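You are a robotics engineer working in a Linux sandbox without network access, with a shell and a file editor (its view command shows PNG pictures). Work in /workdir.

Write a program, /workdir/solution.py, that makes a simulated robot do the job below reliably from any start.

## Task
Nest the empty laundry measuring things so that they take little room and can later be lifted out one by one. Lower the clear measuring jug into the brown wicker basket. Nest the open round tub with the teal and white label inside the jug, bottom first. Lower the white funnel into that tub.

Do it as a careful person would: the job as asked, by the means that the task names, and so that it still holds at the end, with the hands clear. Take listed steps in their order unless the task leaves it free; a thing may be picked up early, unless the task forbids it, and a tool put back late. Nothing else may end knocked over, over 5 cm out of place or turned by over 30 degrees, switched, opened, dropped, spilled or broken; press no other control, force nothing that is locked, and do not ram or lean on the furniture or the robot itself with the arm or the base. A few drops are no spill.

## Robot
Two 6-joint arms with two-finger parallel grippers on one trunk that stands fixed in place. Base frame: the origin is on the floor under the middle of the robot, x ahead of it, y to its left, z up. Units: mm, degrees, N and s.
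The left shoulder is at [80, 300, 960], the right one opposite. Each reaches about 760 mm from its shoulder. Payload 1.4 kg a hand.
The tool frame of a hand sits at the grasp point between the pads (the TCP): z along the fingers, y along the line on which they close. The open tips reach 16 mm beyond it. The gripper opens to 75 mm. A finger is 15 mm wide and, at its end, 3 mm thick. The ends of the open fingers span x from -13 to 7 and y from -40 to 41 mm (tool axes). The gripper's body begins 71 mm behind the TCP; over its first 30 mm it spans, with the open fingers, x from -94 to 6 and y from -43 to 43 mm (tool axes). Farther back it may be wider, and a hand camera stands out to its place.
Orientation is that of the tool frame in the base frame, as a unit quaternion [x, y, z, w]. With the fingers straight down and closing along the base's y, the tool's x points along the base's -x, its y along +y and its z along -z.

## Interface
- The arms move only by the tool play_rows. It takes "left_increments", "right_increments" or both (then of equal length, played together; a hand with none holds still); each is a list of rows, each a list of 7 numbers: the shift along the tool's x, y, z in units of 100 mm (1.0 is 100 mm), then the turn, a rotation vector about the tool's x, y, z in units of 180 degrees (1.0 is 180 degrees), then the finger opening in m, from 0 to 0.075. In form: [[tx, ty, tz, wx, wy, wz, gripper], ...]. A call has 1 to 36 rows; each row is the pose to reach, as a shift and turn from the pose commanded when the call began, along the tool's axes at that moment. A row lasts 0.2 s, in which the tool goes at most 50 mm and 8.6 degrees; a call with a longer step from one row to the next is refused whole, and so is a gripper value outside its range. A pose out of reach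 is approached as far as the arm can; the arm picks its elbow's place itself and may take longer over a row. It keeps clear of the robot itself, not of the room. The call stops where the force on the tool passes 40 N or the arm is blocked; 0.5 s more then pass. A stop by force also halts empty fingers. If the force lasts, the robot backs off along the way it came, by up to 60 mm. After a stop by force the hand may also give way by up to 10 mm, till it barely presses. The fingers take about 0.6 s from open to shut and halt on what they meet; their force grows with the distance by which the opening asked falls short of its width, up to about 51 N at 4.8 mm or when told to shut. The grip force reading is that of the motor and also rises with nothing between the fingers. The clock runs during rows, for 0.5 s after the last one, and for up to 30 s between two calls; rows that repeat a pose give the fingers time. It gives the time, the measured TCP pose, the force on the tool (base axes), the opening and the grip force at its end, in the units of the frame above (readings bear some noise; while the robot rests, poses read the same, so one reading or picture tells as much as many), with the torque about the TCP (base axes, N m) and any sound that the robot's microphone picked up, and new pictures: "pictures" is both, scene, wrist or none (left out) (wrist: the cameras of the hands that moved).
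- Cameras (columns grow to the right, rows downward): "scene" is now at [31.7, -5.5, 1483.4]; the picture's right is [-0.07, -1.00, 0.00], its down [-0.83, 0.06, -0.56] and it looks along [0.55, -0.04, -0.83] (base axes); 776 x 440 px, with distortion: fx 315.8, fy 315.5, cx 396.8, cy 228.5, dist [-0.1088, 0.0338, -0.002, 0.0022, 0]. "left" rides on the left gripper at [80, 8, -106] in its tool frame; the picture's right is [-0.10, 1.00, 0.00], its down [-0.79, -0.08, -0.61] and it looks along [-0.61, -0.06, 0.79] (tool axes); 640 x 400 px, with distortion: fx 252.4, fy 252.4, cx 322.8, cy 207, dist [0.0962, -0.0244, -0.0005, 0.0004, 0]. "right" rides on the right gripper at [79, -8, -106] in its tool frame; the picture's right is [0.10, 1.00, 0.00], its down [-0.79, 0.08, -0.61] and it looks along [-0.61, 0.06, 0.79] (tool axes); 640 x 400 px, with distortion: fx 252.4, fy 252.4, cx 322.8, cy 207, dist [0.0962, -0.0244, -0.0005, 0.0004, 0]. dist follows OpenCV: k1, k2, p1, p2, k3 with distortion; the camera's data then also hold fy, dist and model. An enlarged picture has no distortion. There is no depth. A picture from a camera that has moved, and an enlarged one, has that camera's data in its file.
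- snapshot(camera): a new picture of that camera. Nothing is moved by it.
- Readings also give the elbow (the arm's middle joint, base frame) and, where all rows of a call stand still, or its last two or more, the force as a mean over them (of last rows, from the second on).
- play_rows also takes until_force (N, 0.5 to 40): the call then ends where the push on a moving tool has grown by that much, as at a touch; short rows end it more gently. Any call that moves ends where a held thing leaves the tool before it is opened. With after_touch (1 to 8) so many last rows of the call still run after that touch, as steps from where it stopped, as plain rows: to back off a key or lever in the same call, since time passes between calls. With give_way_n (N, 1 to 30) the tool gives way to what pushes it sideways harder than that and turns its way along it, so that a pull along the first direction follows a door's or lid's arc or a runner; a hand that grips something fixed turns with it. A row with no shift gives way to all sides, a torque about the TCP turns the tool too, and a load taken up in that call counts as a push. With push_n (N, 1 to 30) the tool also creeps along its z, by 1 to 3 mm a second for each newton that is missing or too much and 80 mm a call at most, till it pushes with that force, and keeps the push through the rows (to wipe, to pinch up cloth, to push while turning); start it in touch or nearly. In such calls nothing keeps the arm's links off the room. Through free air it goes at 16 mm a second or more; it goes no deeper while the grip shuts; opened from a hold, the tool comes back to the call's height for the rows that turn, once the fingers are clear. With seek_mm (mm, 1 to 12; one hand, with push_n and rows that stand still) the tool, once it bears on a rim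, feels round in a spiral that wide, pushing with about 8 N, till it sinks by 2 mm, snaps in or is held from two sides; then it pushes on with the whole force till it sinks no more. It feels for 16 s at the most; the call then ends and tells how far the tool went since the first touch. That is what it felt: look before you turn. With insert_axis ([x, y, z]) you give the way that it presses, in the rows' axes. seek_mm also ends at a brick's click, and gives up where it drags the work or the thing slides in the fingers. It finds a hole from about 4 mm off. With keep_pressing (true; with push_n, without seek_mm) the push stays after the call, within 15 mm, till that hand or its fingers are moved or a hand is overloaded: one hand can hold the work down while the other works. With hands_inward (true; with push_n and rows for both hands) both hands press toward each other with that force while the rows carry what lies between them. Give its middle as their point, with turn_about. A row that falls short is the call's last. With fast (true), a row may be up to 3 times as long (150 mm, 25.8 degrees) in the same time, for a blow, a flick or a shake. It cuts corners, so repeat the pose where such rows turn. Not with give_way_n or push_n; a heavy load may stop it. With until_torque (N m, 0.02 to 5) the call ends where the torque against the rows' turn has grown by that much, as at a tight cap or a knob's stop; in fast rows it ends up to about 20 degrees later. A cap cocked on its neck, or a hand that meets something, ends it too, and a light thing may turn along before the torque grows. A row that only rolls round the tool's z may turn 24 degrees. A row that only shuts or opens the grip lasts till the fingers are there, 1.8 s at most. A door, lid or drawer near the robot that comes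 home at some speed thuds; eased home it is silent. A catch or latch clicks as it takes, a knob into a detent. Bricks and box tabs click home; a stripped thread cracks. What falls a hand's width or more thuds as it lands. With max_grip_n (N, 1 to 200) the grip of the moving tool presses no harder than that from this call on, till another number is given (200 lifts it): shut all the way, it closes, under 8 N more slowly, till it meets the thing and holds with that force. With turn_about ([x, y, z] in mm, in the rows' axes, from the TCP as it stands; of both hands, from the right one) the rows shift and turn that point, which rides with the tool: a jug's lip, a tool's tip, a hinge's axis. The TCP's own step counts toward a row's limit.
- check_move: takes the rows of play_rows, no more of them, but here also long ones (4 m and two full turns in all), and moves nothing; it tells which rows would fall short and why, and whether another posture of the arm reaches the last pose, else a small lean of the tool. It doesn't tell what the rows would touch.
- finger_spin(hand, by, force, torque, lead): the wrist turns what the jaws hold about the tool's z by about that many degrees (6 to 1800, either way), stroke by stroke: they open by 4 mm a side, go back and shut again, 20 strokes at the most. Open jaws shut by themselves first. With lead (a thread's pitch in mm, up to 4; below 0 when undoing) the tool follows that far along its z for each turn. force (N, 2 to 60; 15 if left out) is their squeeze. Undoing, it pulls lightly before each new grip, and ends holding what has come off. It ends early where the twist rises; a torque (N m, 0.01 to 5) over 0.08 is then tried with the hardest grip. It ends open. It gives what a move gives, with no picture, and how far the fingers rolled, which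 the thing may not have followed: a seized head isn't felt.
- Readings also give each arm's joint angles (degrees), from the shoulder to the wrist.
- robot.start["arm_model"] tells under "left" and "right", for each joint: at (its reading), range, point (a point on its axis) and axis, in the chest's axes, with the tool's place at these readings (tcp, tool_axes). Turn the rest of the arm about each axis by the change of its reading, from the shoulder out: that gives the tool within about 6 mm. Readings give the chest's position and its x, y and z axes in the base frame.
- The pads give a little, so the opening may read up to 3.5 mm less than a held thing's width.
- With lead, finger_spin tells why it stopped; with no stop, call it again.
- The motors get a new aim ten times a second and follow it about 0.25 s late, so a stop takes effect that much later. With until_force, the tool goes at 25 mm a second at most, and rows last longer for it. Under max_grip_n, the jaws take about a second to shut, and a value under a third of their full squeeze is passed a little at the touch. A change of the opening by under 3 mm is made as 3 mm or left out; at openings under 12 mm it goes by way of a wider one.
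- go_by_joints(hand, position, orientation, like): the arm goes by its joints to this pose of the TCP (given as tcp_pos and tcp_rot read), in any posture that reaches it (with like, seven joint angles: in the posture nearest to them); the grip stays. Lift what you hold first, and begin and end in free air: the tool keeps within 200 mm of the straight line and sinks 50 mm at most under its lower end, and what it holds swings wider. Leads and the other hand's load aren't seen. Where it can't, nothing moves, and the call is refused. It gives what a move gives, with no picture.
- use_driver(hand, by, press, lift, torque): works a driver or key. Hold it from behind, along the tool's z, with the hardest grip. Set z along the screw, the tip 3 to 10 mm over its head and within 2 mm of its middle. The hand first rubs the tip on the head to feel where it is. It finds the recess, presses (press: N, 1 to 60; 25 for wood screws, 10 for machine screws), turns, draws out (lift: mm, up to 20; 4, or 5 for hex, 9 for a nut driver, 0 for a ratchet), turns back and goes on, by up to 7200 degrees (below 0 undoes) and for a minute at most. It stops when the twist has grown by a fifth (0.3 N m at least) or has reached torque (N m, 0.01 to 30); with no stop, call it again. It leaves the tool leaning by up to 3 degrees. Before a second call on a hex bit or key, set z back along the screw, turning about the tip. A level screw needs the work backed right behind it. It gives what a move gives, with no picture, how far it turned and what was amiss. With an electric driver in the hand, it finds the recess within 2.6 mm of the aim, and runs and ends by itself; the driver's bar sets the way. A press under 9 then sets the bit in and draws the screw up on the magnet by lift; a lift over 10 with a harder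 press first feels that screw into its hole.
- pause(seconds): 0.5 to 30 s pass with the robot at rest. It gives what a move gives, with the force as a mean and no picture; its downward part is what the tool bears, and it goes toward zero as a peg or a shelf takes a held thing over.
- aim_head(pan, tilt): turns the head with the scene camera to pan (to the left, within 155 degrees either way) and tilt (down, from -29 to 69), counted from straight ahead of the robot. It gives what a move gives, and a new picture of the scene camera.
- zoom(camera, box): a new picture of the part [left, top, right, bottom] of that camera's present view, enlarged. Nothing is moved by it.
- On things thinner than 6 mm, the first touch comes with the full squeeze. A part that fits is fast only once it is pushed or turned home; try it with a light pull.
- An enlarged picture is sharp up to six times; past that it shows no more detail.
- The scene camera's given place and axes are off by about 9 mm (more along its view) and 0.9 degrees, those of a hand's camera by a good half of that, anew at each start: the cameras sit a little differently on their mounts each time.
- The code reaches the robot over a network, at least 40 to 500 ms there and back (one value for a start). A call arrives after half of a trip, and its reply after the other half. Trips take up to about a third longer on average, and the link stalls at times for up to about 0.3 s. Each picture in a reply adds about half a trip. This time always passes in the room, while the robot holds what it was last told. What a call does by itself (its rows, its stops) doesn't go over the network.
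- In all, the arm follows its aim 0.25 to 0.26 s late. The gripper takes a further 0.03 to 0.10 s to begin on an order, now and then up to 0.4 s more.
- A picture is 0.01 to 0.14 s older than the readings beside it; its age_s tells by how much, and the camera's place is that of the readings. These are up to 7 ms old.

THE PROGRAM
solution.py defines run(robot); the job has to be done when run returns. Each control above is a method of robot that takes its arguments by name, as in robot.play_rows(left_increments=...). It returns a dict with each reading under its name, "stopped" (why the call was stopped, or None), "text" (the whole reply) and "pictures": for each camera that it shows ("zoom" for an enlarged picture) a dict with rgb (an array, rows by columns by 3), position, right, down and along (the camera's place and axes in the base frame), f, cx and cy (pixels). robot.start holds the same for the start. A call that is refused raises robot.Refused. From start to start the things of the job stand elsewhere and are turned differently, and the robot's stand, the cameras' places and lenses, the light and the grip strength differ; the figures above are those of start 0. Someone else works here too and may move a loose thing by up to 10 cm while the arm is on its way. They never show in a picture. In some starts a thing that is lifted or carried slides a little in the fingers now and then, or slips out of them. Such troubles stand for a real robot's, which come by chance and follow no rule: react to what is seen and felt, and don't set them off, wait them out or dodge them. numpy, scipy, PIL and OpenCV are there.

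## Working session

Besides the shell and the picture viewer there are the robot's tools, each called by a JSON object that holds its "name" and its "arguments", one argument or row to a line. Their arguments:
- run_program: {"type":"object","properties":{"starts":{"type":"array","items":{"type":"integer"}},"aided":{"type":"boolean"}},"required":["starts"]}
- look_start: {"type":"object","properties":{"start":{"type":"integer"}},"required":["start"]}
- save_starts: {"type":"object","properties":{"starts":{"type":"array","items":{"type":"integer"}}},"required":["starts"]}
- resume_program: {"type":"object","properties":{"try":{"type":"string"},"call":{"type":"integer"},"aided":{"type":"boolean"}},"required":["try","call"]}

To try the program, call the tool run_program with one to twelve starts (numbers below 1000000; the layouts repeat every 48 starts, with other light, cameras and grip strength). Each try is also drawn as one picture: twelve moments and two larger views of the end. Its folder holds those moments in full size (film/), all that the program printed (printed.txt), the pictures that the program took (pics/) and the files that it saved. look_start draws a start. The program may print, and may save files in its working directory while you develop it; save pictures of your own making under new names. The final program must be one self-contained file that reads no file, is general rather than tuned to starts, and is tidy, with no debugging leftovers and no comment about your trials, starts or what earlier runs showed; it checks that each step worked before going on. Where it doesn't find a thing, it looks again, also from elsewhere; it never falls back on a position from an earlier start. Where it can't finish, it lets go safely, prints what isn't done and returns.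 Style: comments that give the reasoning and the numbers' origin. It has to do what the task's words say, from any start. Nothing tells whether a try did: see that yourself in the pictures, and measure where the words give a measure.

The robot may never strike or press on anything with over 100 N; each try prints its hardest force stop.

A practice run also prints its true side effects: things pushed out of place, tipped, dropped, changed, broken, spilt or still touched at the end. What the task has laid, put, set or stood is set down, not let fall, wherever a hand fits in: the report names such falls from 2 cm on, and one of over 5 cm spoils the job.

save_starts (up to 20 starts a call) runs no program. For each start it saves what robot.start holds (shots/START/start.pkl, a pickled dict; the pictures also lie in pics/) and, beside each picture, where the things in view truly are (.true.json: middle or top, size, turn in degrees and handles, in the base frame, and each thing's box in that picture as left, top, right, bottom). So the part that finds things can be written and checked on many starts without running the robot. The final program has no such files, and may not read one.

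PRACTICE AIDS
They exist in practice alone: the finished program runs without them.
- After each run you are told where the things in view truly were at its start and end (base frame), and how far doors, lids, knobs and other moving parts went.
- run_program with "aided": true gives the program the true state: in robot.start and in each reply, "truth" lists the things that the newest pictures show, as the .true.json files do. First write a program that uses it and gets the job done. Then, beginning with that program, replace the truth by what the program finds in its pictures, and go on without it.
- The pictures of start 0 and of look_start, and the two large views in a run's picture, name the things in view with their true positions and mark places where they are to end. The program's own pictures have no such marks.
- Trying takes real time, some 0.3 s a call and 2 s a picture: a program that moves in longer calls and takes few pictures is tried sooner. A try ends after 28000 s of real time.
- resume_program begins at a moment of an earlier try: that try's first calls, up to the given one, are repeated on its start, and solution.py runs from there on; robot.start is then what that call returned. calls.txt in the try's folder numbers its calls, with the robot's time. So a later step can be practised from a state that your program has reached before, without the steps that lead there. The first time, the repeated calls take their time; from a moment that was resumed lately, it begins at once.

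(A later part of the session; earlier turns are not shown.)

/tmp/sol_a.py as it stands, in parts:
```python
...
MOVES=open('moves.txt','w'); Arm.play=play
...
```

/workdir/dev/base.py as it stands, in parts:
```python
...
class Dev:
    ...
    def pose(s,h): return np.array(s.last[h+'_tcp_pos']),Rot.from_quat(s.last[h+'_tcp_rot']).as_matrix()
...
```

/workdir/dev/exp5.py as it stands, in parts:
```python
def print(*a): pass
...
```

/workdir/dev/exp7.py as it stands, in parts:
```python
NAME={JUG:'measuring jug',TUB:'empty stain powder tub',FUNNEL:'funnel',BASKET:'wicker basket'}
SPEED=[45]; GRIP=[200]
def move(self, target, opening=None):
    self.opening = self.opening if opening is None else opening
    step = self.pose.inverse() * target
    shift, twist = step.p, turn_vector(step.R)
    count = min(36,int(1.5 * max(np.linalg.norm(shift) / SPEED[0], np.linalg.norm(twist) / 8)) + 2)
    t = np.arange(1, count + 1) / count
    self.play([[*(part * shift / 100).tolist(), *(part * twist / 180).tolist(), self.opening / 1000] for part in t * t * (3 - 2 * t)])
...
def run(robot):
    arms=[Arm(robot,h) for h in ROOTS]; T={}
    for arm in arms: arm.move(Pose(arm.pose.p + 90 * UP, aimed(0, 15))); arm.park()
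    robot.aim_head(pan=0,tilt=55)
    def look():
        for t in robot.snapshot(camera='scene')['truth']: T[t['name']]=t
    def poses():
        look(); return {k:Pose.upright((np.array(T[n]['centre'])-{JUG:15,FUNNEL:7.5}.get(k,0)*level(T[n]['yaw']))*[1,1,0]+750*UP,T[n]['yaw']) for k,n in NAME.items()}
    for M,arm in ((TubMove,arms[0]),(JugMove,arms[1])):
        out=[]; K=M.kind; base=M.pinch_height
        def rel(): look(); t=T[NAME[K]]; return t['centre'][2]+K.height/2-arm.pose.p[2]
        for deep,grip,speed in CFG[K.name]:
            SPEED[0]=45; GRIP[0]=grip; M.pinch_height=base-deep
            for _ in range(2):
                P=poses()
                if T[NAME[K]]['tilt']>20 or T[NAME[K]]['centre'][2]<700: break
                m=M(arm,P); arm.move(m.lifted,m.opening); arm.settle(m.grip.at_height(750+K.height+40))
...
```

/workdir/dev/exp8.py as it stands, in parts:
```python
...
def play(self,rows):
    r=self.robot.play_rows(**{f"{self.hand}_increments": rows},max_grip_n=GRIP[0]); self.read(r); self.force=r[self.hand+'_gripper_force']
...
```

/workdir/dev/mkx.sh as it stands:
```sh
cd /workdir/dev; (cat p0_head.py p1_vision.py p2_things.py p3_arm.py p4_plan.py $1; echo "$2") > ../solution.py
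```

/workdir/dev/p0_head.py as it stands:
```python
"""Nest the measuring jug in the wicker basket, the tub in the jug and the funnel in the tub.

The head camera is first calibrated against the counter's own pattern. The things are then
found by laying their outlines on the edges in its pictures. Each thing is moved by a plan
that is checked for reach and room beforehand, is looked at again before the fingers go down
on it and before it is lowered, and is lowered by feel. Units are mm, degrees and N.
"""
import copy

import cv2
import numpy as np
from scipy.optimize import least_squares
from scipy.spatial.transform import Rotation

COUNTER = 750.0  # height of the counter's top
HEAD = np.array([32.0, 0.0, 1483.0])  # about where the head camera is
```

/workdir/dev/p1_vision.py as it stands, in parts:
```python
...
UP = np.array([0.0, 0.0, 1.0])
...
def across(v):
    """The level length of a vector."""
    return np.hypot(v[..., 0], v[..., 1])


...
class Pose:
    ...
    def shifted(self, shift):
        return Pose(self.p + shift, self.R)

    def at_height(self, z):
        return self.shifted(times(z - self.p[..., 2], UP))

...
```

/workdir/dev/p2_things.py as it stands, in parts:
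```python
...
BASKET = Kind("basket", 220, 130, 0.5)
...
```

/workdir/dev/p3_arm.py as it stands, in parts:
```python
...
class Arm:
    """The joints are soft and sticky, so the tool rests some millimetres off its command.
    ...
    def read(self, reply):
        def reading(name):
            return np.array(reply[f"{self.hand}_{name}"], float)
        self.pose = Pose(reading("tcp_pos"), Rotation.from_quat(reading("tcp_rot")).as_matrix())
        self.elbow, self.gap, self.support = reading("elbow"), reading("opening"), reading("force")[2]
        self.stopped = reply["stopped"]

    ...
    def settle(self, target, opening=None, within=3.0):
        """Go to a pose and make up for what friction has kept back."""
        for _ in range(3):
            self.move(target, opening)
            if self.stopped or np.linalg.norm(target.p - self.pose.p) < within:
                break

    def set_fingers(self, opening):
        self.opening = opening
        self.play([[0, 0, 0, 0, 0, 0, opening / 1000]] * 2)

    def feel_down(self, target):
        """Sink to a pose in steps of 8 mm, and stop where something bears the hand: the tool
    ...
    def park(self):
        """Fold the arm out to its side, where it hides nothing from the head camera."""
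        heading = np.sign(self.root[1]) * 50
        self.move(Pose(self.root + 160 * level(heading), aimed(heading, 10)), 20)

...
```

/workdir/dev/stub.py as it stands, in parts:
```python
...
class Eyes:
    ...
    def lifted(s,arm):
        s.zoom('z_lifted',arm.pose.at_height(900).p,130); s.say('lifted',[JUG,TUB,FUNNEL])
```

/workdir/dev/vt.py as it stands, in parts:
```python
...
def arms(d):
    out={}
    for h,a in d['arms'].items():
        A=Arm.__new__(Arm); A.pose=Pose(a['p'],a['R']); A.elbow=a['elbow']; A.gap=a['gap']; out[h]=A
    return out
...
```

{"name": "resume_program", "arguments": {
  "try": "runs/026_start147",
  "call": 16,
  "aided": true
}}

```text
start 147: the program ran to its end; ended at 57 s after 30 calls; force stops 0; side effects: stain powder tub is still touched; picture: runs/029_start147/film.png
truly, at the start (base frame, mm): measuring jug middle [597.0, -131.0, 822.0], turned 92.0 degrees; wicker basket middle [550.0, 200.0, 815.0], turned -90.0 degrees; empty stain powder tub middle [454.0, 466.0, 813.0], turned -92.0 degrees; funnel middle [488.0, -382.0, 792.0], turned 29.0 degrees
truly, at the end (base frame, mm): measuring jug middle [597.0, -131.0, 822.0], turned 92.0 degrees; wicker basket middle [550.0, 200.0, 815.0], turned -90.0 degrees; empty stain powder tub middle [418.0, 456.0, 860.0], turned -91.0 degrees; funnel middle [488.0, -382.0, 792.0], turned 29.0 degrees; top left built-in cupboard drawer middle [609.0, 513.0, 556.0], slid to 0.0 (shut 0.0, open 353.0)
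truly, parts that move: top left built-in cupboard drawer slides from 0 (shut) to 353 (open) mm: 0 at the start, 0 to 0 on the way, 0 at the end
44 3/-2 14/-2 26/-4 38/-6 51/-3 62/-3 75/-4 86/-3 44.1
0 1/-6 4/-6 6/-7 8/-7 18/-9 30/-8 42/-8 52/-8 4.1
```

```bash
cd /workdir/dev; cat > exp6.py <<'E'


def run(robot):
    arm=Arm(robot,'left'); arm.opening=44; out=[]; first=[]
    def look(tag):
        t=[t for t in robot.snapshot(camera='scene')['truth'] if 'tub' in t['name']]
        if t:
            t=t[0]; c=np.array(t['centre'])-arm.pose.p
            if not first: first.extend([c,arm.pose.p[2]])
            d=(c-first[0]).round().astype(int); out.append(f"{tag} h{arm.pose.p[2]-first[1]:.0f} {d[0]},{d[1]},{d[2]} t{t['tilt']} g{arm.gap}")
    arm.set_fingers(0); look('shut'); base=arm.pose
    arm.settle(base.shifted(25*UP)); look('up')
    for w in ([0,25,0],[25,0,0],[0,0,10],[0,25,0],[25,0,0],[0,0,10]):
        v=arm.pose.R.T@np.array(w)/100
        arm.play([[*(k*v).tolist(),0,0,0,0] for k in (1,1,-.7,-.7,1,1,-.7,-.7,1,1,0,0)]); look('shake')
        if not arm.holds: break
    print(' | '.join(out))
E
sh mkx.sh exp6.py ""
```

```text
(no output)
```

{"name": "resume_program", "arguments": {
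  "try": "runs/026_start147",
  "call": 16,
  "aided": true
}}

```text
start 147: the program ran to its end; ended at 41 s after 14 calls; force stops 0; side effects: none; picture: runs/030_start147/film.png
truly, at the start (base frame, mm): measuring jug middle [597.0, -131.0, 822.0], turned 92.0 degrees; wicker basket middle [550.0, 200.0, 815.0], turned -90.0 degrees; empty stain powder tub middle [454.0, 466.0, 813.0], turned -92.0 degrees; funnel middle [488.0, -382.0, 792.0], turned 29.0 degrees
truly, at the end (base frame, mm): measuring jug middle [597.0, -131.0, 822.0], turned 92.0 degrees; wicker basket middle [550.0, 200.0, 815.0], turned -90.0 degrees; empty stain powder tub middle [422.0, 526.0, 813.0], turned -59.0 degrees; funnel middle [488.0, -382.0, 792.0], turned 29.0 degrees; top left built-in cupboard drawer middle [609.0, 513.0, 556.0], slid to 0.0 (shut 0.0, open 353.0)
truly, parts that move: top left built-in cupboard drawer slides from 0 (shut) to 353 (open) mm: 0 at the start, 0 to 0 on the way, 0 at the end
shut h0 0,0,0 t2 g4.1 | up h17 -2,2,-5 t2 g4.1 | shake h23 -2,4,-4 t1 g3.9 | shake h21 -2,2,-5 t1 g3.9 | shake h30 0,3,-4 t1 g3.9 | shake h64 -48,63,-65 t0 g0.0
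```

```bash
cd /workdir/dev
python3 - <<'E'
s=open('exp7.py').read()
i=s.index("    for M,arm in ((TubMove")
s=s[:i]+'''    k=int(robot.start['left_tcp_pos'][0]*10+robot.start['right_tcp_pos'][1]*10)
    for M,arm in [(M,arms[M is JugMove]) for M in MOVES]:
        out=[]; K=M.kind; base=M.pinch_height; home=None
        def rel(): look(); t=T[NAME[K]]; return t['centre'][2]+K.height/2-arm.pose.p[2]
        def bad(): return T[NAME[K]]['tilt']>20 or T[NAME[K]]['centre'][2]<700
        P=poses()
        for n in range(N):
            deep,grip=CFG[K.name][(k+n)%len(CFG[K.name])]
            SPEED[0]=45; GRIP[0]=grip; M.pinch_height=base-deep
            for _ in range(2):
                m=M(arm,P); arm.move(m.lifted,m.opening); arm.settle(m.grip.at_height(750+K.height+40))
                if n: break
                Q=poses()
                if across(Q[K].p-P[K].p)<5: break
                P=Q
            if home is None: home=P[K].p+[max(0,P[BASKET].p[0]-20-P[K].p[0]),0,0]
            arm.feel_down(m.grip); arm.set_fingers(0); g0=arm.gap; r0=rel(); o=f"{deep}/{grip}:"; SPEED[0]=25
            back=m.grip.shifted(home-P[K].p)
            for i,tgt in enumerate((m.lifted.shifted(15*UP),m.lifted.shifted([0,-np.sign(arm.root[1])*200,40]),back.at_height(m.lifted.p[2]+30))):
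                arm.move(tgt)
                if not arm.holds: o+=f'OUT{i}'; break
            if arm.holds:
                o+=f"{r0-rel():.0f},g{arm.gap-g0:.1f}"; arm.settle(back.shifted(50*UP)); arm.feel_down(back.shifted(-20*UP))
            arm.set_fingers(30); SPEED[0]=45; arm.move(arm.pose.at_height(1000))
            if 'OUT' in o: arm.park()
            T[NAME[K]]=dict(T[NAME[K]],centre=[0,0,0]); Q=poses()
            if 'OUT' in o: o+=' '+str((Q[K].p-P[K].p)[:2].round().astype(int).tolist()).replace(' ','')
            P=Q; out.append(o+(' FLOOR' if T[NAME[K]]['centre'][2]<700 else ' TIP' if bad() else ''))
            if bad(): break
        arm.park(); print(K.name,' | '.join(out))
'''
open('exp9.py','w').write(s)
E
sh mkx.sh exp9.py "N=6; MOVES=(TubMove,JugMove); CFG={'tub':[(0,200),(16,200),(0,28),(16,28)],'jug':[(20,200),(20,15)]}"
```

```text
(no output)
```

{"name": "run_program", "arguments": {
  "starts": [53,54,59,71,96,106,123,124],
  "aided": true
}}

```text
start 53: the program ran to its end; ended at 282 s after 215 calls; force stops 0; side effects: measuring jug was dropped, not set down; measuring jug was let fall 11 cm into its place; picture: runs/031_start53/film.png
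truly, at the start (base frame, mm): measuring jug middle [453.0, -284.0, 822.0], turned -90.0 degrees; wicker basket middle [500.0, 0.0, 815.0], turned -90.0 degrees; empty stain powder tub middle [526.0, 416.0, 813.0], turned -85.0 degrees; funnel middle [430.0, -568.0, 792.0], turned -150.0 degrees; top left built-in cupboard drawer middle [559.0, 313.0, 556.0], slid to 0.0 (shut 0.0, open 353.0)
truly, at the end (base frame, mm): measuring jug middle [647.0, -309.0, 800.0], turned -98.0 degrees; wicker basket middle [500.0, 0.0, 815.0], turned -90.0 degrees; empty stain powder tub middle [557.0, 444.0, 813.0], turned -85.0 degrees; funnel middle [430.0, -568.0, 792.0], turned -150.0 degrees
truly, parts that move: top left built-in cupboard drawer slides from 0 (shut) to 353 (open) mm: 0 at the start, 0 to 0 on the way, 0 at the end
tub 0/28:OUT0 [-18,-3] | 16/28:OUT0 [-41,1] | 0/200:OUT0 [-26,-2] | 16/200:2,g-3.0 | 0/28:OUT0 [-29,18] | 16/28:6,g-4.4
jug 20/200:4,g-0.4 | 20/15:OUT0 [155,-33] TIP

start 54: the program ran to its end; ended at 439 s after 285 calls; force stops 0; side effects: stain powder tub tipped; picture: runs/031_start54/film.png
truly, at the start (base frame, mm): measuring jug middle [437.0, -197.0, 822.0], turned -74.0 degrees; wicker basket middle [450.0, 100.0, 815.0], turned -90.0 degrees; empty stain powder tub middle [474.0, 394.0, 813.0], turned -109.0 degrees; funnel middle [491.0, -407.0, 792.0], turned -105.0 degrees; top left built-in cupboard drawer middle [509.0, 413.0, 556.0], slid to 0.0 (shut 0.0, open 353.0)
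truly, at the end (base frame, mm): measuring jug middle [426.0, -193.0, 822.0], turned -99.0 degrees; wicker basket middle [449.0, 121.0, 815.0], turned -91.0 degrees; empty stain powder tub middle [336.0, 357.0, 798.0], turned -93.0 degrees; funnel middle [491.0, -407.0, 792.0], turned -105.0 degrees
truly, parts that move: top left built-in cupboard drawer slides from 0 (shut) to 353 (open) mm: 0 at the start, 0 to 0 on the way, 0 at the end
tub 0/28:4,g-0.8 | 16/28:-1,g-3.1 | 0/200:OUT1 [-153,-47] TIP
jug 20/200:-1,g0.0 | 20/15:OUT1 [56,9] | 20/200:2,g0.0 | 20/15:6,g-1.2 | 20/200:2,g-0.8 | 20/15:0,g0.0

start 59: the program ran to its end; ended at 372 s after 267 calls; force stops 0; side effects: stain powder tub tipped; picture: runs/031_start59/film.png
truly, at the start (base frame, mm): measuring jug middle [433.0, -188.0, 822.0], turned 63.0 degrees; wicker basket middle [500.0, 150.0, 815.0], turned -90.0 degrees; empty stain powder tub middle [414.0, 546.0, 813.0], turned 139.0 degrees; funnel middle [550.0, -391.0, 792.0], turned 72.0 degrees; top left built-in cupboard drawer middle [559.0, 463.0, 556.0], slid to 0.0 (shut 0.0, open 353.0)
truly, at the end (base frame, mm): measuring jug middle [480.0, -191.0, 822.0], turned 99.0 degrees; wicker basket middle [500.0, 150.0, 815.0], turned -90.0 degrees; empty stain powder tub middle [395.0, 649.0, 798.0], turned -142.0 degrees; funnel middle [550.0, -391.0, 792.0], turned 72.0 degrees
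truly, parts that move: top left built-in cupboard drawer slides from 0 (shut) to 353 (open) mm: 0 at the start, 0 to 0 on the way, 0 at the end
tub 16/200:-1,g-4.0 | 0/28:7,g0.4 TIP
jug 20/15:4,g-2.1 | 20/200:1,g0.0 | 20/15:-0,g0.0 | 20/200:2,g-0.7 | 20/15:1,g-0.1 | 20/200:2,g0.0

start 71: the program ran to its end; ended at 584 s after 402 calls; force stops 0; side effects: none; picture: runs/031_start71/film.png
truly, at the start (base frame, mm): measuring jug middle [484.0, -279.0, 822.0], turned 28.0 degrees; wicker basket middle [500.0, 50.0, 815.0], turned -90.0 degrees; empty stain powder tub middle [506.0, 316.0, 813.0], turned 54.0 degrees; funnel middle [576.0, -480.0, 792.0], turned 95.0 degrees; top left built-in cupboard drawer middle [559.0, 363.0, 556.0], slid to 0.0 (shut 0.0, open 353.0)
truly, at the end (base frame, mm): measuring jug middle [505.0, -296.0, 822.0], turned -14.0 degrees; wicker basket middle [500.0, 50.0, 815.0], turned -90.0 degrees; empty stain powder tub middle [473.0, 351.0, 813.0], turned 91.0 degrees; funnel middle [576.0, -480.0, 792.0], turned 95.0 degrees
truly, parts that move: top left built-in cupboard drawer slides from 0 (shut) to 353 (open) mm: 0 at the start, 0 to 0 on the way, 0 at the end
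tub 0/28:8,g-2.0 | 16/28:2,g-5.2 | 0/200:6,g-1.2 | 16/200:1,g-3.4 | 0/28:1,g0.0 | 16/28:OUT0 [-36,31]
jug 20/200:-1,g-0.6 | 20/15:1,g-0.7 | 20/200:OUT0 [-20,79] | 20/15:-0,g0.0 | 20/200:-1,g-0.7 | 20/15:1,g0.1

start 96: the program ran to its end; ended at 441 s after 320 calls; force stops 0; side effects: stain powder tub tipped; picture: runs/031_start96/film.png
truly, at the start (base frame, mm): measuring jug middle [464.0, -292.0, 822.0], turned 149.0 degrees; wicker basket middle [467.0, 22.0, 815.0], turned 96.0 degrees; empty stain powder tub middle [513.0, 313.0, 813.0], turned -12.0 degrees; funnel middle [579.0, -550.0, 792.0], turned 86.0 degrees; top left built-in cupboard drawer middle [559.0, 313.0, 556.0], slid to 0.0 (shut 0.0, open 353.0)
truly, at the end (base frame, mm): measuring jug middle [489.0, -372.0, 822.0], turned 126.0 degrees; wicker basket middle [467.0, 22.0, 815.0], turned 96.0 degrees; empty stain powder tub middle [513.0, 350.0, 799.0], turned 8.0 degrees; funnel middle [579.0, -550.0, 792.0], turned 86.0 degrees
truly, parts that move: top left built-in cupboard drawer slides from 0 (shut) to 353 (open) mm: 0 at the start, 0 to 0 on the way, 0 at the end
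tub 16/200:1,g-4.5 | 0/28:2,g-1.4 | 16/28:OUT1 [-27,27] TIP
jug 20/15:-0,g0.0 | 20/200:10,g-1.5 | 20/15:0,g0.0 | 20/200:-0,g0.0 | 20/15:12,g-1.4 | 20/200:1,g0.0

start 106: the program ran to its end; ended at 300 s after 198 calls; force stops 0; side effects: stain powder tub tipped; measuring jug was dropped, not set down; picture: runs/031_start106/film.png
truly, at the start (base frame, mm): measuring jug middle [508.0, -282.0, 822.0], turned 165.0 degrees; wicker basket middle [500.0, 50.0, 815.0], turned -90.0 degrees; empty stain powder tub middle [476.0, 365.0, 813.0], turned -118.0 degrees; funnel middle [551.0, -526.0, 792.0], turned 143.0 degrees; top left built-in cupboard drawer middle [559.0, 363.0, 556.0], slid to 0.0 (shut 0.0, open 353.0)
truly, at the end (base frame, mm): measuring jug middle [316.0, -354.0, 63.0], turned 48.0 degrees; wicker basket middle [500.0, 50.0, 815.0], turned -90.0 degrees; empty stain powder tub middle [471.0, 530.0, 799.0], turned -172.0 degrees; funnel middle [551.0, -526.0, 792.0], turned 143.0 degrees
truly, parts that move: top left built-in cupboard drawer slides from 0 (shut) to 353 (open) mm: 0 at the start, 0 to 0 on the way, 0 at the end
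tub 16/200:OUT0 [-29,1] | 0/28:5,g0.0 TIP
jug 20/15:1,g-0.3 | 20/200:4,g-1.2 | 20/15:3,g-0.3 | 20/200:5,g-2.0 | 20/15:OUT0 [-234,-44] FLOOR

start 123: the program ran to its end; ended at 539 s after 388 calls; force stops 0; side effects: none; picture: runs/031_start123/film.png
truly, at the start (base frame, mm): measuring jug middle [509.0, -131.0, 822.0], turned 16.0 degrees; wicker basket middle [478.0, 181.0, 815.0], turned -83.0 degrees; empty stain powder tub middle [429.0, 486.0, 813.0], turned -156.0 degrees; funnel middle [495.0, -443.0, 792.0], turned -5.0 degrees; top left built-in cupboard drawer middle [559.0, 463.0, 556.0], slid to 0.0 (shut 0.0, open 353.0)
truly, at the end (base frame, mm): measuring jug middle [503.0, -133.0, 822.0], turned 38.0 degrees; wicker basket middle [478.0, 181.0, 815.0], turned -83.0 degrees; empty stain powder tub middle [410.0, 483.0, 813.0], turned -160.0 degrees; funnel middle [495.0, -443.0, 792.0], turned -5.0 degrees
truly, parts that move: top left built-in cupboard drawer slides from 0 (shut) to 353 (open) mm: 0 at the start, 0 to 0 on the way, 0 at the end
tub 0/28:2,g-0.7 | 16/28:-3,g-0.3 | 0/200:-2,g-1.0 | 16/200:-1,g-1.8 | 0/28:OUT0 [-26,-4] | 16/28:OUT0 [-26,-6]
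jug 20/200:2,g-0.7 | 20/15:1,g-0.3 | 20/200:-3,g-2.9 | 20/15:-0,g-1.0 | 20/200:2,g0.0 | 20/15:-0,g-1.1

start 124: the program ran to its end; ended at 507 s after 384 calls; force stops 0; side effects: none; picture: runs/031_start124/film.png
truly, at the start (base frame, mm): measuring jug middle [532.0, -380.0, 822.0], turned -141.0 degrees; wicker basket middle [550.0, 0.0, 815.0], turned -90.0 degrees; empty stain powder tub middle [606.0, 273.0, 813.0], turned -127.0 degrees; funnel middle [574.0, -553.0, 792.0], turned 46.0 degrees; top left built-in cupboard drawer middle [609.0, 313.0, 556.0], slid to 0.0 (shut 0.0, open 353.0)
truly, at the end (base frame, mm): measuring jug middle [531.0, -364.0, 822.0], turned 164.0 degrees; wicker basket middle [550.0, 0.0, 815.0], turned -90.0 degrees; empty stain powder tub middle [616.0, 279.0, 813.0], turned -108.0 degrees; funnel middle [574.0, -553.0, 792.0], turned 46.0 degrees
truly, parts that move: top left built-in cupboard drawer slides from 0 (shut) to 353 (open) mm: 0 at the start, 0 to 0 on the way, 0 at the end
tub 16/200:-1,g-0.5 | 0/28:OUT0 [-39,0] | 16/28:2,g-2.5 | 0/200:0,g0.0 | 16/200:2,g-4.2 | 0/28:11,g-0.2
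jug 20/15:2,g-0.7 | 20/200:2,g-1.1 | 20/15:43,g-3.9 | 20/200:3,g-0.2 | 20/15:OUT0 [2,-6] | 20/200:3,g0.0
```

```bash
cd /workdir; ls; cd dev; ls; cat mk.sh mkf.sh; wc -l p*.py hook.py
```

```text
dev
pics
runs
shots
solution.py
start0
tab.py
an.py
base.py
exp1.py
exp2.py
exp3.py
exp4.py
exp5.py
exp6.py
exp7.py
exp8.py
exp9.py
good_016.py
hook.py
kin.py
lg.py
mk.sh
mkf.sh
mkx.sh
mont.py
old_p1.py
old_p4.py
old_p5.py
old_p6.py
ov.py
p0_head.py
p1_vision.py
p2_things.py
p2b_calib.py
p2c_find.py
p3_arm.py
p4_plan.py
p5_eyes.py
p6_job.py
reach.py
stub.py
t1.py
t10.py
t11.py
t12.py
t13.py
t14.py
t15.py
t16.py
t17.py
t18.py
t19.py
t2.py
t20.py
t21.py
t22.py
t3.py
t4.py
t5.py
t6.py
t7.py
t8.py
t9.py
vt.py
cd /workdir/dev; cat p0_head.py p1_vision.py p2_things.py p2b_calib.py p2c_find.py p3_arm.py p4_plan.py p5_eyes.py p6_job.py hook.py > ../solution.py; python3 -c "import ast;ast.parse(open('../solution.py').read())"
cd /workdir/dev; cat p0_head.py p1_vision.py p2_things.py p2b_calib.py p2c_find.py p3_arm.py p4_plan.py p5_eyes.py p6_job.py | grep -v '^ *note(' > ../solution.py; python3 -c "import ast;ast.parse(open('../solution.py').read())"; python3 -m pyflakes ../solution.py 2>/dev/null
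   17 p0_head.py
  261 p1_vision.py
   87 p2_things.py
   43 p2b_calib.py
  162 p2c_find.py
   88 p3_arm.py
  242 p4_plan.py
  167 p5_eyes.py
  164 p6_job.py
   43 hook.py
 1274 total
```

```bash
cd /workdir/dev; cat p0_head.py p1_vision.py p2_things.py
```

```text
"""Nest the measuring jug in the wicker basket, the tub in the jug and the funnel in the tub.

The head camera is first calibrated against the counter's own pattern. The things are then
found by laying their outlines on the edges in its pictures. Each thing is moved by a plan
that is checked for reach and room beforehand, is looked at again before the fingers go down
on it and before it is lowered, and is lowered by feel. Units are mm, degrees and N.
"""
import copy

import cv2
import numpy as np
from scipy.optimize import least_squares
from scipy.spatial.transform import Rotation

COUNTER = 750.0  # height of the counter's top
HEAD = np.array([32.0, 0.0, 1483.0])  # about where the head camera is


# ---------------------------------------------------------------- geometry
# These helpers also take whole arrays of angles and poses, so that thousands of plans can
# be weighed at once.

UP = np.array([0.0, 0.0, 1.0])


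def level(degrees):
    """The level unit vector at this bearing."""
    a = np.radians(degrees)
    return np.stack([np.cos(a), np.sin(a), np.zeros_like(a)], -1)


def bearing(v):
    return np.degrees(np.arctan2(v[..., 1], v[..., 0]))


def across(v):
    """The level length of a vector."""
    return np.hypot(v[..., 0], v[..., 1])


def times(amount, vector):
    return np.asarray(amount, float)[..., None] * vector


def wrap(degrees):
    return (degrees + 180) % 360 - 180


def turn(vector):
    """The rotation matrix of a rotation vector in degrees."""
    v = np.asarray(vector, float)
    return Rotation.from_rotvec(v.reshape(-1, 3), degrees=True).as_matrix().reshape(v.shape + (3,))


def turn_vector(matrix):
    return Rotation.from_matrix(matrix).as_rotvec(degrees=True)


def rotated(matrix, points):
    return np.einsum("...ij,...j->...i", matrix, points)


class Pose:
    """A place and a turn. A thing's own frame has its origin in the middle of its foot, z up
    its axis and x toward its handle or tab (the basket's along its length)."""

    def __init__(self, p, R):
        self.p, self.R = np.array(p, float), np.array(R, float)

    @staticmethod
    def upright(p, yaw):
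        return Pose(p, turn(times(yaw, UP)))

    def __call__(self, points):
        return rotated(self.R, points) + self.p

    def __mul__(self, other):
        return Pose(self(other.p), self.R @ other.R)

    def inverse(self):
        back = self.R.swapaxes(-1, -2)
        return Pose(-rotated(back, self.p), back)

    def shifted(self, shift):
        return Pose(self.p + shift, self.R)

    def at_height(self, z):
        return self.shifted(times(z - self.p[..., 2], UP))

    def turned(self, vector, about):
        R = turn(vector)
        return Pose(about + rotated(R, self.p - about), R @ self.R)

    @property
    def tilt(self):
        return np.degrees(np.arccos(np.clip(self.R[..., 2, 2], -1, 1)))

    @property
    def yaw(self):
        return bearing(self.R[..., 0])


# ---------------------------------------------------------------- pictures

class Picture:
    """A camera's picture, with the camera's geometry and the picture's edges."""

    def __init__(self, data, white=None):
        self.eye = np.array(data["position"], float)
        self.axes = np.array([data["right"], data["down"], data["along"]], float)
        self.focal = np.array([data["f"], data.get("fy", data["f"])])
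        self.centre = np.array([data["cx"], data["cy"]])
        self.dist = data.get("dist", np.zeros(5))
        # The room is mostly pale tiles and walls, so the median of a wide picture tells the
        # camera's colour cast and brightness. A close-up is given that of its wide picture.
        self.white = np.median(data["rgb"], axis=(0, 1)) + 1 if white is None else white
        self.rgb = (data["rgb"] * (110 / self.white)).astype(np.float32)
        self.height, self.width = self.rgb.shape[:2]
        # Logarithms make contrast independent of the light; the two colour differences
        # ignore shadows and carry the jug's faint green.
        r, g, b = np.log(self.rgb + 8).transpose(2, 0, 1)
        self.layers = [(r + g + b) / 3, r - g, g - b]
        self.brown = r - b  # about 0.5 for wicker, and under 0.15 for tiles, cloth and plastic
        self.faint, self.fields = 0.001, {}
        self.clear = np.zeros((self.height, self.width), np.uint8)  # where nothing is known to be in the way
        self.clear[2:-2, 2:-2] = 1

    def remounted(self, error):
        """This picture with its camera shifted and turned along and round the camera's own axes."""
        other = copy.copy(self)
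        other.eye, other.axes = self.eye + error[:3] @ self.axes, turn(error[3:]) @ self.axes
        return other

    def showing(self, layers, faint):
        """This picture with other layers to take its edges from, in which steps of less than
        faint count as grain."""
        other = copy.copy(self)
        other.layers, other.faint, other.fields = layers, faint, {}
        return other

    def project(self, points):
        v = (points - self.eye) @ self.axes.T
        depth = np.maximum(v[..., 2], 1.0)
        x, y = v[..., 0] / depth, v[..., 1] / depth
        k1, k2, p1, p2 = self.dist[:4]
        rr = np.minimum(x * x + y * y, 3.0)  # the lens model folds back far outside the picture
        gain = 1 + k1 * rr + k2 * rr * rr
        bent = [x * gain + 2 * p1 * x * y + p2 * (rr + 2 * x * x),
                y * gain + 2 * p2 * x * y + p1 * (rr + 2 * y * y)]
        return np.stack(bent, -1) * self.focal + self.centre

    def scale(self, point):
        """Pixels to a millimetre at this point."""
        return self.focal[0] / max((point - self.eye) @ self.axes[2], 1.0)

    def holds(self, pixels):
        return self.sample(self.clear, pixels) > 0

    def area(self, points, margin):
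        """The convex area that these points cover in the picture, widened by margin in mm."""
        ring = margin * level(np.arange(0, 360, 30.0)) @ self.axes
        corners = self.project((points[:, None] + ring).reshape(-1, 3)).clip(-5000, 5000)
        return cv2.fillConvexPoly(np.zeros_like(self.clear), cv2.convexHull(corners.astype(np.int32)), 1)

    def within(self, area):
        """This picture with only that area counted as in sight."""
        other = copy.copy(self)
        other.clear = self.clear & area
        return other

    def behind(self, points, margin):
        """This picture with something convex in the way."""
        return self.within(1 - self.area(points, margin))

    def sample(self, image, pixels):
        at = np.rint(pixels).astype(int)
        return image[at[..., 1].clip(0, self.height - 1), at[..., 0].clip(0, self.width - 1)]

    def edges(self, blur):
        """Each pixel's edge normal as a complex number of twice its angle, so that steps and
        lines of either sign count alike. Its size nears 1 once the contrast is well over
        the grain: the faint jug then weighs as much as a tile joint."""
        blur = 2 ** (np.round(2 * np.log2(max(blur, 1.0))) / 2)
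        if blur not in self.fields:
            doubled, energy = 0, 0
            for layer in self.layers:
                soft = cv2.GaussianBlur(layer, (0, 0), blur)
                slope = cv2.Sobel(soft, -1, 1, 0) + 1j * cv2.Sobel(soft, -1, 0, 1)
                slope /= np.percentile(np.abs(slope[::3, ::3]), 20) + 0.4 * self.faint / blur
                doubled, energy = doubled + slope ** 2, energy + np.abs(slope) ** 2
            # A second blur fills the middle of a thin line, where the slope is nil.
            real, imaginary, energy = (cv2.GaussianBlur(part, (0, 0), 0.8 * blur) for part in (doubled.real, doubled.imag, energy))
            self.fields[blur] = (real + 1j * imaginary) / (energy + 60), np.sqrt(energy)
        return self.fields[blur]


# ---------------------------------------------------------------- outlines
# An outline is an array of short strokes [stroke, end, xyz] in the thing's own frame, as
# seen from an eye given in that frame.

def strokes(path, spacing=4.0):
    path = np.asarray(path, float)
    run = np.r_[0, np.cumsum(np.linalg.norm(np.diff(path, axis=0), axis=1))]
    at = np.linspace(0, run[-1], max(2, int(run[-1] / spacing) + 1))
    points = np.stack([np.interp(at, run, path[:, k]) for k in range(3)], -1)
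    return np.stack([points[:-1], points[1:]], 1)


def arc(radius, z, start=0.0, end=360.0, spacing=4.0):
    return strokes(radius * level(np.linspace(start, end, 90)) + z * UP, spacing)


def facing(eye, low, high):
    """The bearings between which a cone through two (radius, z) circles faces the eye."""
    slope = (high[0] - low[0]) / (high[1] - low[1])
    cosine = (low[0] + slope * (eye[2] - low[1])) / max(np.hypot(*eye[:2]), 1e-6)
    half = np.degrees(np.arccos(np.clip(cosine, -1, 1)))
    return bearing(eye) - half, bearing(eye) + half


def flanks(eye, low, high, spacing=4.0):
    """The two straight sides of such a cone's silhouette."""
    return np.concatenate([strokes([r * level(a) + z * UP for r, z in (low, high)], spacing)
                           for a in facing(eye, low, high)])


def alignment(picture, outline, pose, blur, shifts=0):
    """How well an edge runs along each stroke, and whether the stroke is in sight. The
    picture is blurred by so many mm, which is about how far an edge may lie off."""
    field = picture.edges(blur * picture.scale(pose.p))[0]
    ends = picture.project(pose(outline(pose.inverse()(picture.eye))) + shifts)
    middle, way = ends.mean(-2), (ends[..., 1, :] - ends[..., 0, :]) @ [1, 1j]
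    return -(picture.sample(field, middle) * np.conj(way / (np.abs(way) + 1e-9)) ** 2).real, picture.holds(middle)


def sweep(picture, outline, pose, shifts, blur):
    """The match of an outline at many shifts that are too small to change its look: 0 by
    chance, 1 at best. An outline that is mostly hidden can't match well."""
    along, shown = alignment(picture, outline, pose, blur, shifts[:, None, None])
    return (along * shown).sum(-1) / np.maximum(shown.sum(-1), 0.6 * shown.shape[-1])


def fit(picture, outline, prior, about, spread, start=None, reach=4.0):
    """Pull an outline onto the picture's edges. spread is how far the prior may be off:
    x, y, z in mm, then turns round these axes through the point `about`, in degrees.
    Returns the pose and its match."""
    spread = np.maximum(np.array(spread, float), 1e-3)
    start = start or prior
    pivot = prior.inverse()(about)
    x = np.r_[start(pivot) - about, Rotation.from_matrix(start.R @ prior.R.T).as_rotvec(degrees=True)]

    def posed(x):
        return prior.turned(x[3:], about).shifted(x[:3])

    scale = picture.scale(about)
    taps = np.linspace(-2.5, 2.5, 21)
    for width in np.geomspace(reach * scale, max(0.6 * scale, 1.0), 12):
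        field, strength = picture.edges(min(width / 2.5, 0.8 * scale))
        own = outline(posed(x).inverse()(picture.eye))
        ends = picture.project(posed(x)(own))
        middle, way = ends.mean(1), (ends[:, 1] - ends[:, 0]) @ [1, 1j]
        way /= np.abs(way) + 1e-9
        normal = np.stack([-way.imag, way.real], -1)
        # Each stroke looks to both sides for edges that run its way, and is drawn to their
        # mean; one that finds none, being hidden or faint, pulls only weakly.
        beside = middle[:, None] + (taps * width)[:, None] * normal[:, None]
        along = -(picture.sample(field, beside) * np.conj(way[:, None]) ** 2).real
        crest = picture.sample(strength, beside)
        vote = along.clip(0) ** 4 * crest / (crest.max(1, keepdims=True) + 1e-9) * np.exp(-taps ** 2 / 2)
        total = vote.sum(1)
        offset = vote @ (taps * width) / (total + 1e-9)
        weight = total / (total + 1.0) * picture.holds(middle) / width ** 2
        slopes = np.stack([((picture.project(posed(x + step)(own.mean(1))) - picture.project(posed(x)(own.mean(1))))
                            * normal).sum(-1) * 10 for step in 0.1 * np.eye(6)], -1)
        weight *= 0.5  # neighbouring strokes err together
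        x = x + np.linalg.solve((slopes.T * weight) @ slopes + np.diag(spread ** -2),
                                (slopes.T * weight) @ offset * 1.3 - x / spread ** 2)
    return posed(x), sweep(picture, outline, posed(x), np.zeros((1, 3)), 0.7)[0]


# ---------------------------------------------------------------- the things
# Their shapes were measured in enlarged pictures. A circle is given as (radius, height).

def cone(eye, low, high, spacing=4.0):
    """The silhouette of an opaque cone's sides and of its low end."""
    ends = (0, 360) if eye[2] < low[1] else facing(eye, low, high)
    return np.concatenate([flanks(eye, low, high, spacing), arc(*low, *ends, spacing)])


def jug_body(eye):
    return np.concatenate([cone(eye, (49.5, 4), (59, 144)), arc(59, 144, -150, 150)])


def jug_marks(eye):
    """The edges of the strap handle and the spout's lip; the jug is clear, so all of it shows."""
    a = np.linspace(-45, 45, 30)
    lip = times(59 + 13 * np.exp(-(a / 20) ** 2), level(180 + a)) + 144 * UP
    strap = ((60, 131), (86, 131), (94, 127), (99, 118), (99, 48))
    return np.concatenate([strokes(lip, 3)] + [strokes([(r, y, z) for r, z in strap], 3) for y in (-10, 10)])


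def tub_body(eye):
    low, high = (46.5, 3), (51.5, 124)
    near = facing(eye, low, high)
    stripe = arc(51, 109, *near)  # the lower edge of the teal line
    return np.concatenate([cone(eye, low, high), stripe, arc(*high, *((0, 360) if eye[2] > 124 else near))])


def funnel_body(eye):
    mouth, lip, neck, tip = (37.5, 0), (37.5, 6), (8, 51), (6, 85)
    (left, right), (far_left, far_right) = facing(eye, mouth, lip), facing(eye, lip, neck)
    parts = [arc(*mouth, left, right, 3), arc(*lip, far_left, left, 3), arc(*lip, right, far_right, 3), flanks(eye, neck, tip, 2)]
    if far_right - far_left < 359:  # from steeply above, the cone has no flanks
        parts.append(flanks(eye, lip, neck, 3))
    if eye[2] > 85:
        parts.append(arc(4.5, 85, spacing=2))
    return np.concatenate(parts)


def funnel_spout(eye):
    return np.concatenate([flanks(eye, (7.2, 66), (6, 85), 2), arc(4.5, 85, spacing=1.5)])


def funnel_marks(eye):
    """The tab's edge, as far as the cone leaves it in sight."""
    edge = strokes([(x, y, 2) for x, y in ((37, -11), (47, -11), (51, -9), (52.5, -5), (52.5, 5), (51, 9), (47, 11), (37, 11))], 2)
    way = eye - edge[:, 0]
    sight = edge[:, :1] + times(np.arange(4, 70, 4.0), (way / np.linalg.norm(way, axis=1, keepdims=True))[:, None])
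    hidden = across(sight) < np.interp(sight[..., 2], [0, 6.5, 51, 85], [37, 37, 8, 6], left=0, right=0)
    return edge[~hidden.any(1)]


class Kind:
    """A round thing. Its body looks the same however it is turned; its marks show the turn.
    `sure` is the least match that counts as finding it, and is low for what shows faintly."""

    def __init__(self, name, radius, height, sure, body=None, marks=None):
        self.name, self.radius, self.height, self.sure = name, radius, height, sure
        self.body, self.marks = body, marks

    def outline(self, eye):
        return np.concatenate([self.body(eye), self.marks(eye)]) if self.marks else self.body(eye)

    def hull(self):
        return np.concatenate([arc(self.radius, z, spacing=20)[:, 0] for z in (0, self.height)])


JUG = Kind("jug", 59.5, 145, 0.3, jug_body, jug_marks)
TUB = Kind("tub", 52, 125, 0.5, tub_body)
FUNNEL = Kind("funnel", 45, 85, 0.55, funnel_body, funnel_marks)
JUG_FOOT = 4  # the thickness of its floor

# The basket is 360 x 250 mm at its rope rim and tapers to 310 x 200 mm inside. Its wall is
# taken as 14 mm to either side of a rounded rectangle.
BASKET = Kind("basket", 220, 130, 0.5)
BASKET_HALF, BASKET_CORNER, BASKET_WALL, BASKET_FLOOR = np.array([169, 114]), 30, 14, 7
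BASKET_ROPE = strokes([np.sign(level(a // 90 * 90 + 45)) * [140, 85, 0] + 33 * level(a) + 121 * UP
                       for a in np.arange(0, 361, 10.0) + 5], 10)
BASKET_HULL = np.r_[BASKET_ROPE[:, 0], BASKET_ROPE[:, 0] * [0.9, 0.88, 0]]


def inside_basket(basket, points):
    """How far points lie inside the middle of the basket's wall, seen from above."""
    beyond = np.abs(basket.inverse()(points)[..., :2]) - BASKET_HALF + BASKET_CORNER
    return BASKET_CORNER - across(beyond.clip(0)) - beyond.max(-1).clip(None, 0)
```

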